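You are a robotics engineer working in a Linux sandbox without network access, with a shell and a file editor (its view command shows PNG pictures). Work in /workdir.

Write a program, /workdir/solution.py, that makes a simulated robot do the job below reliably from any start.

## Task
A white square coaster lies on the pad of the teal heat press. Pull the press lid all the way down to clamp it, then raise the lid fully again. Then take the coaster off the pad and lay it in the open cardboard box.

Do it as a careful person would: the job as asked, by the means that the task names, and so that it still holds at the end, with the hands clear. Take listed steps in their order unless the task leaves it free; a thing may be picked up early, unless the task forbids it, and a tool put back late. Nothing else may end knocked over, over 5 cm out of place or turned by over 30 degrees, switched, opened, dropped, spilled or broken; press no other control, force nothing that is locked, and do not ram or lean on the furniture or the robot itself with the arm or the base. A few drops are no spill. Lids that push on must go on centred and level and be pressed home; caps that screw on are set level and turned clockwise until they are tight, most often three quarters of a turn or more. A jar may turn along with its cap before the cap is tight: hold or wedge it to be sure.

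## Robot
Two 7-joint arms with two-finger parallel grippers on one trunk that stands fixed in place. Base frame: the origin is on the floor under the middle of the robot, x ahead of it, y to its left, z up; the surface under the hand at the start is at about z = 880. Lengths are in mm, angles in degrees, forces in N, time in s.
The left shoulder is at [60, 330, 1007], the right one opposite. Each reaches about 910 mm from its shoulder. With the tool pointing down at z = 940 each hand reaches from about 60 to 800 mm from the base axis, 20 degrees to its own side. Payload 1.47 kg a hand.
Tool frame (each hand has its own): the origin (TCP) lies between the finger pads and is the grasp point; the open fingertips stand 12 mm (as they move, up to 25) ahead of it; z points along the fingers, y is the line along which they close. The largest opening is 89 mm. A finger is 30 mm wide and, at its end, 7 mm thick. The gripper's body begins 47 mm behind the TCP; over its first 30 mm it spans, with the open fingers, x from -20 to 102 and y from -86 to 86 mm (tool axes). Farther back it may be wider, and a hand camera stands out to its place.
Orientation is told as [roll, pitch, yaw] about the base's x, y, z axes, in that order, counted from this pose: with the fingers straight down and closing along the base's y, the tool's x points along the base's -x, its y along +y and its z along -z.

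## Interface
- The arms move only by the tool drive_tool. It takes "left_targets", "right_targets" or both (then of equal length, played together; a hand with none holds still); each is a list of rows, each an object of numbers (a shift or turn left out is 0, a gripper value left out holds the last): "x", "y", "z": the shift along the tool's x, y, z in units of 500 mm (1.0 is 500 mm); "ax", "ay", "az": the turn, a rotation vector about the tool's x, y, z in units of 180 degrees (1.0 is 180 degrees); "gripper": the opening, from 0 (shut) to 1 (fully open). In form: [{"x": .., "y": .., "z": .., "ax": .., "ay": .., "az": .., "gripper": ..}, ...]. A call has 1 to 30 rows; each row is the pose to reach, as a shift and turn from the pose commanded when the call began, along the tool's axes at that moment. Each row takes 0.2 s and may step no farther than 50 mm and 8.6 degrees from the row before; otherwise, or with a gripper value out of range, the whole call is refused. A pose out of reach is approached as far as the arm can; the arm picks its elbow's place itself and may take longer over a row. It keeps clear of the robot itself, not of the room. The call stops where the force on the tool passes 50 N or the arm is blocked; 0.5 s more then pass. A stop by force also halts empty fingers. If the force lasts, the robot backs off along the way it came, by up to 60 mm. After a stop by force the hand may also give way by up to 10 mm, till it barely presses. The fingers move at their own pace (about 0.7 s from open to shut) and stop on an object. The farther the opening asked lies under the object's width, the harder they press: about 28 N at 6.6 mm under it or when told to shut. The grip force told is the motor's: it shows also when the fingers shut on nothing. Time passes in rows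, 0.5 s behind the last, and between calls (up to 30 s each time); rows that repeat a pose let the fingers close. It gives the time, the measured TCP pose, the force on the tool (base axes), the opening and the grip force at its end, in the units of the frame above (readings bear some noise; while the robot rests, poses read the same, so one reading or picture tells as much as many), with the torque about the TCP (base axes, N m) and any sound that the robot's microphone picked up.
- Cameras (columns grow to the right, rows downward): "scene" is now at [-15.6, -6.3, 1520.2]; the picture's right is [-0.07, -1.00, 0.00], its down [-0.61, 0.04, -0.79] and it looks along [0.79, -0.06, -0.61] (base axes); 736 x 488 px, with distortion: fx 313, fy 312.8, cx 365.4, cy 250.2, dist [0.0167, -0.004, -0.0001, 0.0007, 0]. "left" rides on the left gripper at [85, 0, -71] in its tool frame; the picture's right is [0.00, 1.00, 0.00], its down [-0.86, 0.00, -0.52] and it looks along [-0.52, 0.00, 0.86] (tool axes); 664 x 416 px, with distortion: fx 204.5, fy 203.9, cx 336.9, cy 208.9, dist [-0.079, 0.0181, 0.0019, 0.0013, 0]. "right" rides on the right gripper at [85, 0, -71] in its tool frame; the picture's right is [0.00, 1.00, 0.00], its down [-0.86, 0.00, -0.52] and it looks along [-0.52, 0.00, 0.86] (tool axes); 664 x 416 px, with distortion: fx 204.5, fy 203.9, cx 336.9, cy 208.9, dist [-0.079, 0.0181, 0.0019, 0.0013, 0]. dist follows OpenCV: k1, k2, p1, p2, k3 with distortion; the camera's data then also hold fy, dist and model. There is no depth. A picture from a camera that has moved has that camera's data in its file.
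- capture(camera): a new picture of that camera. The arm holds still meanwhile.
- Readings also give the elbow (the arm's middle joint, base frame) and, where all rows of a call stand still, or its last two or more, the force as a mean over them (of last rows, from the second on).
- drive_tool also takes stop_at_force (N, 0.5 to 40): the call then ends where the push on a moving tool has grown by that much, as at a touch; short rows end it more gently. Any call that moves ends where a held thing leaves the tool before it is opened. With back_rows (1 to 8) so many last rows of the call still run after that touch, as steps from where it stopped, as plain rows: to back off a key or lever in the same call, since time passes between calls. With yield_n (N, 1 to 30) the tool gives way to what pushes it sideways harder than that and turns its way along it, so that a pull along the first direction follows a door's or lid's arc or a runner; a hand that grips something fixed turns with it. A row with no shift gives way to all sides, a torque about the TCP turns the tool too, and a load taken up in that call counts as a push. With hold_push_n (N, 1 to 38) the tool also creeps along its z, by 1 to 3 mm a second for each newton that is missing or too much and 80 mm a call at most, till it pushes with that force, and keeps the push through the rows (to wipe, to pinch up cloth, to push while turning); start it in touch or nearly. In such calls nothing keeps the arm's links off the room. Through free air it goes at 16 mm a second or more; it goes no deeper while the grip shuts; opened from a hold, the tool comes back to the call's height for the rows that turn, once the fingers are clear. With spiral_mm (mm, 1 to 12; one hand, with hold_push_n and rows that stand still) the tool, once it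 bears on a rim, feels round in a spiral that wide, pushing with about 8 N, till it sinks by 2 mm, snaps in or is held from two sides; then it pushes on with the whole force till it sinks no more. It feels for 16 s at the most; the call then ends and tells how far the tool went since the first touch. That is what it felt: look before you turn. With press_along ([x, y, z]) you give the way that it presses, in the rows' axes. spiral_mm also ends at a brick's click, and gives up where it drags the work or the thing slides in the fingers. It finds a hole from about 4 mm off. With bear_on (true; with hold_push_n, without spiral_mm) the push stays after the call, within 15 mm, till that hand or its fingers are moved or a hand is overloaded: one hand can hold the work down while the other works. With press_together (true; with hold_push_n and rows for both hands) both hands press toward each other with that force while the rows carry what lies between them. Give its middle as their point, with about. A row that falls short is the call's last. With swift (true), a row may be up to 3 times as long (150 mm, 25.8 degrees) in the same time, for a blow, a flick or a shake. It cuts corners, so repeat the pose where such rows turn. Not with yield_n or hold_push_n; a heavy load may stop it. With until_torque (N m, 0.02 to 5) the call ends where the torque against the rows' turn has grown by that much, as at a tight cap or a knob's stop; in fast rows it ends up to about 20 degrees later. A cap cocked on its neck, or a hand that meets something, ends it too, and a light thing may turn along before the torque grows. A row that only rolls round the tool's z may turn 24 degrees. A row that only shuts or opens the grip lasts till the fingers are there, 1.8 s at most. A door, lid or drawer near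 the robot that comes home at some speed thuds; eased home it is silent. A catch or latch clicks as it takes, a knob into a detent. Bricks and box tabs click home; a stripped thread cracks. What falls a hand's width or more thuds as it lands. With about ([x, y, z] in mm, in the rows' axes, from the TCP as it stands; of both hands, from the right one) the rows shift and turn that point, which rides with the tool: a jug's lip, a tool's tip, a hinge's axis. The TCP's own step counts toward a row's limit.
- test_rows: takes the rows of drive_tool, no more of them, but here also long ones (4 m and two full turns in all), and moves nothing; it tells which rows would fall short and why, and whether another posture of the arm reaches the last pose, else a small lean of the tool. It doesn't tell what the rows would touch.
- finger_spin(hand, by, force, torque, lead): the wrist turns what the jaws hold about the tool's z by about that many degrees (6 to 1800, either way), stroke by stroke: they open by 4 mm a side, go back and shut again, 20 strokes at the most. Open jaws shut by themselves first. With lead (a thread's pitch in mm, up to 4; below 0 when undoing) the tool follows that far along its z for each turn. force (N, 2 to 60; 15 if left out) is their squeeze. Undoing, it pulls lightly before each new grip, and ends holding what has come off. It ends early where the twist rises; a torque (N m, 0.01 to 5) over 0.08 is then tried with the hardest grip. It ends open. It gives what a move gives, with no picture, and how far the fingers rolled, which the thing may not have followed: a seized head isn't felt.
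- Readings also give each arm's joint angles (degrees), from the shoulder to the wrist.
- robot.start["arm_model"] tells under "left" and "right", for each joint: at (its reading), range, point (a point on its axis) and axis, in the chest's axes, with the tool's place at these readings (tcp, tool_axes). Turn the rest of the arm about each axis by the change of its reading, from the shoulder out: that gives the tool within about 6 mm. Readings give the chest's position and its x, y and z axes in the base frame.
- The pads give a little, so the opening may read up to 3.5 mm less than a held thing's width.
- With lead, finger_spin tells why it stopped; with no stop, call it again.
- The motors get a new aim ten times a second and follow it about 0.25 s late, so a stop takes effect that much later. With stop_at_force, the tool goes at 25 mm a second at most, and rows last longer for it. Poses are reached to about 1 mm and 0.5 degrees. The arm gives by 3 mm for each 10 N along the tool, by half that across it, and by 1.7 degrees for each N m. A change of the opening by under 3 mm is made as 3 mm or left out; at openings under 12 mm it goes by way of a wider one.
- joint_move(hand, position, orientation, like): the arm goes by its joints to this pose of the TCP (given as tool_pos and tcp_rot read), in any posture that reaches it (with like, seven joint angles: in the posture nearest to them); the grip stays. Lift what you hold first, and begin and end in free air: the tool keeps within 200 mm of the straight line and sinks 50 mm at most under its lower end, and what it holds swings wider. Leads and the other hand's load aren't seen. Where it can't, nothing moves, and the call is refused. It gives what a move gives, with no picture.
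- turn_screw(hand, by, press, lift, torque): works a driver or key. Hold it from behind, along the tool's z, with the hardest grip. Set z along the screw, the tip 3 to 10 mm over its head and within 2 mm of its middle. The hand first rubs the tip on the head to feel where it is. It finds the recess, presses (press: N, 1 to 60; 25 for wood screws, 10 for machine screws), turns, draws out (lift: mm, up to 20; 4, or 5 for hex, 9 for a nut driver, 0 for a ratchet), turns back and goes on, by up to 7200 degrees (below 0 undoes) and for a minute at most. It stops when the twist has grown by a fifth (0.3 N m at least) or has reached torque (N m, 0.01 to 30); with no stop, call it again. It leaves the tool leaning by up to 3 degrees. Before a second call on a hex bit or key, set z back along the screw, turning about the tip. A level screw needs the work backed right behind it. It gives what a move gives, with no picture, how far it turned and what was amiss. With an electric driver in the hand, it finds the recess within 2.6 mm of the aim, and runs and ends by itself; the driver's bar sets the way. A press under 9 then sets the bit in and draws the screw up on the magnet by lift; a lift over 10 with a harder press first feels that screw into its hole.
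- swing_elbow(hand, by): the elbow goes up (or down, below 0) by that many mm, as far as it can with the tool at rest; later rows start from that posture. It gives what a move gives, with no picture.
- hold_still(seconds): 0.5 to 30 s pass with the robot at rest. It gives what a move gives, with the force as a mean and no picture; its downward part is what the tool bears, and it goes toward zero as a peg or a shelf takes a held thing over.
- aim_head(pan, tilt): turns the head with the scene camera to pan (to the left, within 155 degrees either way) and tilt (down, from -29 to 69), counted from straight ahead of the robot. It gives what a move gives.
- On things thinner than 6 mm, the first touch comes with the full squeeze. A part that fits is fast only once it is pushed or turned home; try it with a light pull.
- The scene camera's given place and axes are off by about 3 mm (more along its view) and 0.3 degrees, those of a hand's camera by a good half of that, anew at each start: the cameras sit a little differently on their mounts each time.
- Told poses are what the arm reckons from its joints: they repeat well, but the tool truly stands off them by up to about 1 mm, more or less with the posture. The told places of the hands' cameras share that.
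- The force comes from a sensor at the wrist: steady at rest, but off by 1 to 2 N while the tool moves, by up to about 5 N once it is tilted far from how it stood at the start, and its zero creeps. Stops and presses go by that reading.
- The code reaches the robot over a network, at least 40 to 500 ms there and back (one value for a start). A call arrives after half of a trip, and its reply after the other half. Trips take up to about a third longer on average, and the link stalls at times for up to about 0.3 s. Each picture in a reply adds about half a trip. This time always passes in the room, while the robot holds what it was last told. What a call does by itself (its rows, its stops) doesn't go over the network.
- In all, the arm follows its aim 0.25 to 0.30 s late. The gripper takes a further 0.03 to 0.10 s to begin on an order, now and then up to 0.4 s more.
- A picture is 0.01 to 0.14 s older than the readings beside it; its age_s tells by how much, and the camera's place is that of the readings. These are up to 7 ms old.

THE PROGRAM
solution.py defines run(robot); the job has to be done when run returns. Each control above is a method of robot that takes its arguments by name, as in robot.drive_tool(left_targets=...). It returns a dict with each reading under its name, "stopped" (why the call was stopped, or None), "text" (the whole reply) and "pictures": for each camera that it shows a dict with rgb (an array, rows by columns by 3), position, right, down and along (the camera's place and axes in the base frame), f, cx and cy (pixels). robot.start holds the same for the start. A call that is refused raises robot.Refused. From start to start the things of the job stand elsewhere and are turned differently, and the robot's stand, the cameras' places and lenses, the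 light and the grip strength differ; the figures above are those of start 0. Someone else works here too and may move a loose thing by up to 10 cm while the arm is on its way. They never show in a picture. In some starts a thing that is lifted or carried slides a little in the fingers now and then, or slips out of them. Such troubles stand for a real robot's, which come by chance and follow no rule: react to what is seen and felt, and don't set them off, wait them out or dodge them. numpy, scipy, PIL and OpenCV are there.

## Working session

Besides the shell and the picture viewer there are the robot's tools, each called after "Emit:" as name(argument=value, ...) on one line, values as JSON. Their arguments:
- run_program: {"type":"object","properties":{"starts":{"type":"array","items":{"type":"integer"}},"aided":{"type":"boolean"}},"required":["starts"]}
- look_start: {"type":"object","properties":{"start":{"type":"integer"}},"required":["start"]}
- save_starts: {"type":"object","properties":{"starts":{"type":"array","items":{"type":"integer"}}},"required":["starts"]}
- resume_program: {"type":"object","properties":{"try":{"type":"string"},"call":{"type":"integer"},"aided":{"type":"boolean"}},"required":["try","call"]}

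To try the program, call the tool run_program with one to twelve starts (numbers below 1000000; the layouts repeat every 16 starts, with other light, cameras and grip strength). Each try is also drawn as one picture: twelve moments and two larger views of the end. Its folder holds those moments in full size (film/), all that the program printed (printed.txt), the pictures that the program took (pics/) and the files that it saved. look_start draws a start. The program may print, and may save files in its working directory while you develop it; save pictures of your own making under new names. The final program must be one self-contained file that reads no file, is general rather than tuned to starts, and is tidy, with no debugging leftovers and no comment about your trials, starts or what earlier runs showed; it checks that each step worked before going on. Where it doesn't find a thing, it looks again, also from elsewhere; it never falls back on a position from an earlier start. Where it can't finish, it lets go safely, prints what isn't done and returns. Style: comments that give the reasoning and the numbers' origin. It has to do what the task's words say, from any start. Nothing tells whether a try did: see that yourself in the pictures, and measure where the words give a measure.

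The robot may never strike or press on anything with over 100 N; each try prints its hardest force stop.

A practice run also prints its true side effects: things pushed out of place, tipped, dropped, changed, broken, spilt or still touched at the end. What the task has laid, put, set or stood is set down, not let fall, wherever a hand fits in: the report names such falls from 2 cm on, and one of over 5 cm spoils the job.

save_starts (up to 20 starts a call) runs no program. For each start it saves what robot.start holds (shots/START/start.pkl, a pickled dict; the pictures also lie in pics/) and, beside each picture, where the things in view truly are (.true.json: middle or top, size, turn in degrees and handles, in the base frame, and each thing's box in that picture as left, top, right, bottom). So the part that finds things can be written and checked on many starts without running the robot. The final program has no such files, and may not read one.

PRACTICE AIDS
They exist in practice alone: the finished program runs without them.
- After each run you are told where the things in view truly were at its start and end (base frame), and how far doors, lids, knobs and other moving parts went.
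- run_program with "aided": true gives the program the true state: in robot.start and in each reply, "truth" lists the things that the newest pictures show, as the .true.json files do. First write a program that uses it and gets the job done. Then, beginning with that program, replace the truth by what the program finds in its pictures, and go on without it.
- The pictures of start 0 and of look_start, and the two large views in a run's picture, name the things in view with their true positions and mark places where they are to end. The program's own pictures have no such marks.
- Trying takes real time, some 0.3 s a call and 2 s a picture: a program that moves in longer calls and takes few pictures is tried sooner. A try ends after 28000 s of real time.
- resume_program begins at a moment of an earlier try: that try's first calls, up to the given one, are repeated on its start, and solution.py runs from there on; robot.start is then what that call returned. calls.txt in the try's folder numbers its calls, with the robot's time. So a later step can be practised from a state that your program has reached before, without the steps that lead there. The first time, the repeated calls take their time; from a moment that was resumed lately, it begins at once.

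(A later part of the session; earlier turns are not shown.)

```bash
cd /workdir; for d in runs/010_*; do echo "== $d"; grep -E "MOVED|out of reach|leant|blocked|thud|leaves|left the|not seen" $d/log.txt | cut -c1-40,150-330; grep coaster $d/log.txt | awk '{printf "%s %s %s y%s t%s ov%s | ", $2,$3,$4,$5,$6,$NF}' | sed 's/\.0//g' | cut -d'|' -f3,5,7-20; done
```

```text
== runs/010_start18
   MOVED mailer [545.0, -100.0, 884.0] [
   MOVED open mailer box [545.0, -100.0,
 [540, 220, 957] y0 t0 ov-35.8 | [455, 179, 957] y9 t0 ov4.5 | [470, 181, 983] y10 t34 ov13.9 | [473, 181, 1002] y10 t80 ov13.7 | [453, 178, 1032] y9 t80 ov36.1 | [433, 27, 1032] y2 t80 ov36.1 | [604, -85, 1019] y13 t78 ov35.8 | [605, -86, 948] y13 t78 ov35.7 | [605, -86, 931] y13 t78 ov36.3 | [583, -91, 908] y13 t28 ov41.7 | [581, -91, 886] y13 t0 ov39.1 | [581, -91, 886] y13 t0 ov36.1 | [581, -91, 886] y13 t0 ov-81.2 | 
== runs/010_start19
 [540, 120, 957] y0 t0 ov-38.2 | [460, 82, 957] y7 t0 ov3.1 | [477, 86, 983] y7 t33 ov12.1 | [478, 83, 1002] y7 t79 ov12.3 | [457, 81, 1032] y7 t80 ov34.3 | [438, -70, 1032] y2 t80 ov35.3 | [344, -161, 1018] y44 t78 ov35.2 | [345, -161, 948] y44 t78 ov34.7 | [345, -161, 931] y43 t78 ov35 | [328, -177, 908] y43 t28 ov41.8 | [326, -178, 886] y43 t0 ov38.7 | [326, -178, 886] y43 t0 ov36.6 | [326, -178, 886] y43 t0 ov-82.1 | 
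== runs/010_start21
over t=58.3 r p=[328.0, -34.4, 1056.8] r el=[-13, -344, 1295] stopped in row 5 (right hand): the held thing left the tool; the commanded  
 [540, 220, 957] y0 t0 ov-36.1 | [455, 178, 957] y11 t0 ov4.5 | [470, 181, 983] y11 t34 ov14 | [473, 180, 1002] y11 t79 ov11.7 | [456, 180, 1007] y11 t80 ov9.3 | [437, 28, 1008] y1 t80 ov9.7 | [373, 6, 910] y-1 t37 ov-80 | [373, 6, 910] y-1 t37 ov-12.3 | [373, 6, 910] y-1 t37 ov26.6 | [386, 8, 907] y-1 t32 ov23 | [386, 8, 907] y-1 t32 ov40.3 | [386, 8, 907] y-1 t32 ov37.9 | [386, 8, 907] y-1 t32 ov-79.4 | 
== runs/010_start22
 [590, 220, 957] y0 t0 ov-35.4 | [506, 179, 957] y10 t0 ov6.4 | [522, 182, 983] y10 t33 ov13.5 | [523, 182, 1002] y10 t80 ov12.8 | [503, 179, 1033] y10 t80 ov36.5 | [484, 28, 1032] y3 t80 ov35.4 | [436, -146, 1012] y6 t78 ov28.6 | [437, -145, 941] y6 t78 ov28.1 | [437, -145, 931] y6 t78 ov28.7 | [412, -148, 909] y6 t29 ov43.5 | [410, -148, 886] y6 t0 ov38.4 | [410, -148, 886] y6 t0 ov35.6 | [410, -148, 886] y6 t0 ov-80.6 | 
== runs/010_start24
 [540, 120, 957] y0 t0 ov-38.3 | [458, 78, 957] y12 t0 ov1.4 | [471, 81, 983] y12 t34 ov14.5 | [475, 81, 1004] y11 t80 ov13.8 | [455, 77, 1032] y12 t80 ov35.6 | [435, -75, 1032] y0 t80 ov35.9 | [548, -206, 1020] y-22 t78 ov36.1 | [549, -207, 942] y-19 t78 ov29.2 | [549, -207, 931] y-20 t78 ov29 | [527, -197, 908] y-22 t28 ov41.7 | [526, -196, 886] y-22 t0 ov38.9 | [526, -196, 886] y-22 t0 ov35.9 | [526, -196, 886] y-22 t0 ov-81.1 | 
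== runs/010_start26
 [590, 220, 957] y0 t0 ov-37.8 | [508, 179, 957] y10 t0 ov2.7 | [523, 182, 983] y10 t33 ov14 | [526, 181, 1003] y9 t80 ov14.9 | [506, 179, 1033] y12 t80 ov36.6 | [487, 27, 1029] y-1 t80 ov32.8 | [489, -46, 1017] y27 t78 ov33.9 | [489, -45, 946] y29 t78 ov33.1 | [490, -45, 931] y29 t78 ov33.3 | [468, -56, 908] y29 t28 ov41.1 | [466, -57, 886] y29 t0 ov38.7 | [466, -57, 886] y29 t0 ov36.5 | [466, -57, 886] y29 t0 ov-81.6 | 
== runs/010_start29
 [540, 120, 957] y0 t0 ov-38.5 | [456, 79, 957] y9 t0 ov2.7 | [471, 82, 983] y10 t33 ov13.6 | [473, 81, 1002] y11 t80 ov13.2 | [453, 79, 1032] y9 t80 ov35.2 | [434, -72, 1032] y-1 t80 ov35 | [541, -248, 1018] y-35 t78 ov34.8 | [541, -247, 947] y-34 t78 ov34.4 | [541, -247, 931] y-34 t78 ov35 | [523, -234, 908] y-34 t28 ov42.2 | [521, -233, 886] y-34 t0 ov38.4 | [521, -233, 886] y-34 t0 ov36.4 | [521, -233, 886] y-34 t0 ov-82.2 | 
== runs/010_start31
 [540, 220, 957] y0 t0 ov-38.1 | [486, 173, 957] y8 t0 ov-11.6 | [509, 167, 957] y9 t0 ov-3.8 | [509, 167, 957] y9 t0 ov-33.8 | [509, 167, 957] y9 t0 ov-24.2 | [509, 167, 957] y9 t0 ov-28.9 | [509, 167, 957] y9 t0 ov-42.7 | [509, 167, 957] y9 t0 ov25.9 | [509, 167, 957] y9 t0 ov64.5 | [509, 167, 957] y9 t0 ov67.2 | [509, 167, 957] y9 t0 ov84.5 | [509, 167, 957] y9 t0 ov81 | [509, 167, 957] y9 t0 ov-36 | 
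```

```bash
cd /workdir; cat dev/base.py; echo ------; cat dev/e9.py; echo -----; cat dev/vis.py; cat dev/mont.py
```

```text
import numpy as np, cv2, pickle
from scipy.spatial.transform import Rotation as Rot
DOWN=np.diag([-1.,1.,-1.])
X,Y,Z=np.eye(3)
def rpy2R(r): return Rot.from_euler('xyz',r,degrees=True).as_matrix()@DOWN
def R2rpy(R): return Rot.from_matrix(R@DOWN).as_euler('xyz',degrees=True)
def unit(v): v=np.asarray(v,float); return v/np.linalg.norm(v)
def cs(a): return np.cos(np.radians(a))
def sn(a): return np.sin(np.radians(a))
def frame(z,x):
    z=unit(z); x=np.asarray(x,float); x=unit(x-z*(x@z)); return np.column_stack([x,np.cross(z,x),z])
class Rig:
    def __init__(s,robot):
        s.r=robot; s.last=robot.start; s.cmd={}
    def pose(s,h): return np.array(s.last[h+'_tool_pos'],float), rpy2R(s.last[h+'_tcp_rot'])
    def truth(s,n):
        return [t for t in s.r.start['truth'] if t['name']==n][0]
    def rows(s,h,path,step=40,turn=7.5,keep=False):
        p0,R0=s.cmd[h] if keep and s.cmd.get(h) else s.pose(h); p,R=p0,R0; out=[]
        for w in path:
            q,Q=np.array(w[0],float),w[1]; g=w[2] if len(w)>2 else None
            rv=Rot.from_matrix(R.T@Q).as_rotvec()
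            n=int(max(1,np.ceil(np.linalg.norm(q-p)/step),np.ceil(np.degrees(np.linalg.norm(rv))/turn)))
            for i in range(1,n+1):
                a=p+(q-p)*i/n; A=R@Rot.from_rotvec(rv*i/n).as_matrix()
                d=R0.T@(a-p0)/500; t=Rot.from_matrix(R0.T@A).as_rotvec()/np.pi
                row=dict(zip(('x','y','z','ax','ay','az'),map(float,(*d,*t))))
                if g is not None: row['gripper']=float(g)/89
                out.append(row)
            p,R=q,Q
        return out
    def go(s,h,*path,step=40,turn=7.5,keep=False,tag='',**kw):
        rows=s.rows(h,path,step,turn,keep)
        s.last=s.r.drive_tool(**{h+'_targets':rows},**kw)
        s.cmd[h]=None if s.last['stopped'] else (np.array(path[-1][0],float),path[-1][1])
        s.show(h,tag); return s.last
    def grip(s,h,g):
        s.last=s.r.drive_tool(**{h+'_targets':[{'gripper':g/89}]}); s.show(h,'grip')
    def test(s,h,*path):
        t=s.r.test_rows(**{h+'_targets':s.rows(h,path,1e4,60)}); print('TEST',t['text']); return t
    def show(s,h,tag=''):
        L=s.last
        extra=[l for l in L['text'].split('\n') if not l.startswith(('left_','right_','chest','head','time_s','stops so','hardest',h+' joints allow','stopped'))]
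        print(f"{tag} t={L['time_s']} {h[0]} p={L[h+'_tool_pos']} r={L[h+'_tcp_rot']} F={L[h+'_contact_force']} T={L[h+'_wrist_torque']} gap={L[h+'_finger_gap']} gf={L[h+'_grasp_force']} q={[round(a) for a in L[h+'_joint angles']]} el={[round(a) for a in L[h+'_elbow']]} {(L['stopped'] or '')[:75]}",extra or '')
    def snap(s,c,name=None):
        r=s.r.capture(camera=c); p=r['pictures'][c]
        if 'truth' in r: print('   truth',[(t['name'][-8:],t.get('centre'),t.get('now'),t.get('yaw'),t.get('tilt')) for t in r['truth'] if t['name'] in('heat press lid','coaster with transfer')])
        if name: pickle.dump((p,{k:v for k,v in s.last.items() if k!='pictures'}),open(name+'.pkl','wb'))
        return p
------
import builtins
LOG=open('log.txt','w',buffering=1)
def print(*a): builtins.print(*a,file=LOG)
def slant(d,a):
    z=d*cs(a)-Z*sn(a)
    return frame(z,np.cross(Z,d))
def reach(gap): return 25+np.sqrt(62**2-(gap/2-6)**2)-62
def heel(P,R,gap=0): return P-reach(gap)*R[:,2]+(7+gap/2)*R[:,1], R, gap
def inner(P,R,gap): return P-reach(gap)*R[:,2]+gap/2*R[:,1], R, gap
KNOWN={}
def see(g,cam,name=None):
    r=g.r.capture(camera=cam)
    for t in r['truth']:
        old=KNOWN.get(t['name']); KNOWN[t['name']]=t
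        k='centre' if 'centre' in t else 'top'
        if old and t['name'] not in('heat press lid','coaster with transfer','sticker pouch') and np.linalg.norm(np.subtract(old[k],t[k]))>4: print('   MOVED',t['name'],old[k],t[k],old.get('yaw'),t.get('yaw'))
    if name: pickle.dump((r['pictures'][cam],{k:v for k,v in g.last.items() if k not in('pictures','truth')},dict(KNOWN)),open(f'{name}_{cam}.pkl','wb'))
    return r
def rel(g,h,name=None):
    r=see(g,h,name)
    t=[t for t in r['truth'] if t['name']=='coaster with transfer']
    if not t: print('   not seen'); return
    t=t[0]; p,R=g.pose(h); v=R.T@(np.array(t['centre'])-p)
    print('   coaster',t['centre'],t['yaw'],t['tilt'],'in tool',v.round(1),'overlap',round(25-(v[2]-47.5),1))
def run(robot):
    g=Rig(robot)
    for t in robot.start['truth']: KNOWN[t['name']]=t
    h='left'
    piv=np.array(KNOWN['heat press lid']['pivot'])
    side=1 if robot.start['left_joint angles'][6]<0 else -1
    home=g.pose(h)
    def at(ang,back=0):
        a=45-20*ang/65
        z=np.array([cs(a),0,-sn(a)])
        return piv+310*np.array([-cs(ang+6),0,sn(ang+6)])-z*(3+back),frame(z,-side*Y)
    g.go(h,(*at(65,80),46),tag='pre')
    see(g,'left','pre'); rel(g,'right','pre'); see(g,'scene','pre')
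    g.go(h,at(65),step=20,tag='in')
    g.grip(h,0)
    g.go(h,*[at(a) for a in np.arange(62,1,-4)],keep=True,tag='down')
    g.go(h,*[at(a) for a in np.arange(1,-2.1,-1)],keep=True,tag='clamp')
    see(g,'right','shut');see(g,'scene','shut')
    g.go(h,*[at(a) for a in np.arange(0,64.1,4)],keep=True,tag='raise')
    g.go(h,*[at(a) for a in (65,66,66.5)],keep=True,tag='stop')
    g.go(h,at(65.3),keep=True,tag='ease')
    g.grip(h,46)
    g.go(h,at(65,80),tag='out')
    see(g,'left','open')
    g.go(h,((300,piv[1]+230,1330),home[1],0),tag='park')
    h='right'
    rel(g,h,'parked'); see(g,'scene','parked'); see(g,'left','parked')
    c=np.array(KNOWN['coaster with transfer']['centre'])
    padx=piv[0]-165
    d=X
    R=slant(d,55)
    top=c+2*Z+d*5
    g.go(h,heel(top+150*Z-130*d-150*Y,R),turn=8,tag='pre')
    g.go(h,heel(top+70*Z-50*d,R),tag='look')
    rel(g,h,'look')
    c=np.array(KNOWN['coaster with transfer']['centre']); top=c+2*Z+d*5
    g.go(h,heel(top+8*Z,R),tag='above')
    rel(g,h,'above')
    g.go(h,heel(top-8*Z,R),step=2,stop_at_force=3,tag='touch')
    p,_=g.pose(h)
    d=np.array([cs(10),sn(10),0]); R2=slant(d,55)
    goal=np.array([padx-82,piv[1]-40,(p+25*R[:,2]-7*R[:,1])[2]])+5*d
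    g.go(h,heel(goal,R2)[:2],step=10,tag='drag',hold_push_n=4,press_along=list(R.T@-Z)); R=R2
    p,_=g.pose(h)
    g.go(h,(p+40*Z-30*d,R),tag='up')
    rel(g,h,'slid')
    c=np.array(KNOWN['coaster with transfer']['centre'])
    yw=KNOWN['coaster with transfer']['yaw']; d=np.array([cs(yw),sn(yw),0]); near=c-d*47.5-2*Z
    a0=35; R=slant(d,a0); gap=20
    g.go(h,heel(near-d*15+20*Z,R,gap),heel(near-d*15-5*Z,R,gap),tag='front')
    rel(g,h,'front')
    g.go(h,heel(near-d*15-22*Z,R,gap),step=2,stop_at_force=3,tag='touch')
    p,Rm=g.pose(h); hb=p+25*Rm[:,2]-(7+gap/2)*Rm[:,1]; print('heel',hb)
    hb[:2]=near[:2]; hb[2]+=1.0
    tipz=hb[2]+7*cs(a0); ov=(near[2]-tipz)/sn(a0); print('ov',ov)
    far=near+d*(95+4)
    def arc(th,al,ov,gap=gap):
        R=slant(d,al); return inner(far+95*(-d*cs(th)+Z*sn(th))+ov*R[:,2],R,gap)
    g.go(h,heel(hb-d*15,R,gap),arc(0,a0,ov),step=5,tag='under')
    g.grip(h,0)
    gp=g.last[h+'_finger_gap']
    far=far+2*d
    g.go(h,*[arc(t,a0,ov,4+(gp-4)*max(0,1-t/35))[:2] for t in (6,12,18,24,30,35)],tag='lift')
    rel(g,h)
    far0=far+1*Z
    path=[]
    for k in np.linspace(0,1,8)[1:]:
        far=far0-d*30*k; t=35+45*k; path.append(arc(t,t,ov,4)[:2])
    g.go(h,*path,tag='rear')
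    rel(g,h,'rear')
    p,R=g.pose(h)
    g.go(h,(p-20*Z,R),step=2,stop_at_force=2,tag='touch')
    g.grip(h,12)
    p,R=g.pose(h)
    g.go(h,(p+R[:,2]*22,R),step=5,tag='deep')
    g.grip(h,0)
    p,R=g.pose(h)
    g.go(h,(p+30*Z-20*d,R),step=15,tag='lifted')
    rel(g,h,'lifted'); see(g,'scene','lifted')
    def plan():
        box=KNOWN['mailer']
        b=np.array(box['top']); yaw=(box['yaw']+45)%90-45
        W=162 if abs((box['yaw']-yaw+90)%180-90)<1 else 142
        d=np.array([cs(yaw),sn(yaw),0])
        return b+d*W/2,d,slant(d,78)
    F,d,R=plan(); be=78; D=33
    def at(th,ov,gap,dz=0,m=0): return inner(F-d*m+Z*dz+95*(-d*cs(th)+Z*sn(th))+ov*R[:,2],R,gap)
    p,_=g.pose(h)
    q=at(be,D,4,85,10)[0]
    g.go(h,(np.array([p[0]-20,p[1]-150,p[2]]),slant(X,80)),step=30,tag='half')
    rel(g,h)
    g.go(h,(q,R),step=30,tag='over')
    rel(g,h,'over'); see(g,'scene','over'); see(g,'left','over')
    F,d,R=plan()
    g.go(h,at(be,D,4,85,10)[:2],at(be,D,4,15,10)[:2],step=20,tag='down')
    rel(g,h,'down')
    g.go(h,at(be,D,4,-25,10)[:2],step=3,stop_at_force=2,tag='touch')
    rel(g,h)
    p,_=g.pose(h); D=95-(p[2]-25*sn(be)-2*cs(be)-884)/sn(be); print('D',D)
    g.go(h,at(be,D,4,0,10)[:2]+(16,),tag='open')
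    g.go(h,*[at(th,ov,gp,0,m) for th,ov,gp,m in [(60,30,24,8),(45,27,34,4),(30,24,44,2)]],step=7,tag='th30'); rel(g,h)
    g.go(h,*[at(th,ov,gp,0,m) for th,ov,gp,m in [(20,20,52,1.5),(12,15,56,1)]],step=5,tag='th12'); rel(g,h)
    p,_=g.pose(h)
    g.go(h,(p-d*12,R),step=3,tag='back'); rel(g,h)
    g.go(h,(p-d*12+Z*120,R),step=25,tag='up'); rel(g,h,'end'); see(g,'scene','end')
-----
import numpy as np, cv2, pickle, sys
sys.path.insert(0,'/workdir/dev')
from base import *
def proj(p,X):
    X=np.asarray(X,float); d=X-np.asarray(p['position'])
    z=d@np.asarray(p['along']); x=d@np.asarray(p['right'])/z; y=d@np.asarray(p['down'])/z
    k1,k2,p1,p2,k3=p['dist']; r=x*x+y*y; s=1+k1*r+k2*r*r+k3*r**3
    return np.stack([p['f']*(x*s+2*p1*x*y+p2*(r+2*x*x))+p['cx'],p['fy']*(y*s+p1*(r+2*y*y)+2*p2*x*y)+p['cy']],-1)
def rect(p,O,U,V,ur,vr,s=4,grid=10,gamma=1):
    u=np.arange(ur[0],ur[1],1/s); v=np.arange(vr[0],vr[1],1/s)
    X=np.asarray(O)+u[None,:,None]*np.asarray(U)+v[:,None,None]*np.asarray(V)
    m=proj(p,X).astype(np.float32)
    im=cv2.remap(p['rgb'][...,::-1].copy(),m[...,0],m[...,1],cv2.INTER_CUBIC)
    im=(255*(im/255.)**gamma).astype(np.uint8)
    if grid:
        ov=im.copy()
        for a in np.arange(np.ceil(ur[0]/grid)*grid,ur[1],grid):
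            c=int(round((a-ur[0])*s)); cv2.line(ov,(c,0),(c,im.shape[0]),(0,255,255),1)
        for a in np.arange(np.ceil(vr[0]/grid)*grid,vr[1],grid):
            c=int(round((a-vr[0])*s)); cv2.line(ov,(0,c),(im.shape[1],c),(0,255,255),1)
        im=cv2.addWeighted(im,.75,ov,.25,0)
        for a in np.arange(np.ceil(ur[0]/grid/2)*grid*2,ur[1],grid*2): cv2.putText(im,str(int(a)),(int((a-ur[0])*s)-8,12),0,.4,(0,0,255),1)
        for a in np.arange(np.ceil(vr[0]/grid/2)*grid*2,vr[1],grid*2): cv2.putText(im,str(int(a)),(0,int((a-vr[0])*s)+4),0,.4,(0,0,255),1)
    return im
import sys,cv2,numpy as np,glob
def mont(files,out='/workdir/view/a.png',cols=2,crop=None,s=1):
    ims=[]
    for f in files:
        im=cv2.imread(f)
        if crop: im=im[crop[1]:crop[3],crop[0]:crop[2]]
        if s!=1: im=cv2.resize(im,None,fx=s,fy=s,interpolation=cv2.INTER_CUBIC if s>1 else cv2.INTER_AREA)
        im=im.copy(); cv2.putText(im,'/'.join(f.split('/')[-3::2]),(5,15),0,.5,(0,255,255),1); ims.append(im)
    H=max(i.shape[0] for i in ims);W=max(i.shape[1] for i in ims)
    o=np.zeros((H*((len(ims)+cols-1)//cols),W*cols,3),np.uint8)
    for k,i in enumerate(ims): o[k//cols*H:k//cols*H+i.shape[0],k%cols*W:k%cols*W+i.shape[1]]=i
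    cv2.imwrite(out,o)
if __name__=='__main__':
    mont(sys.argv[3:],cols=int(sys.argv[1]),s=float(sys.argv[2]))
```

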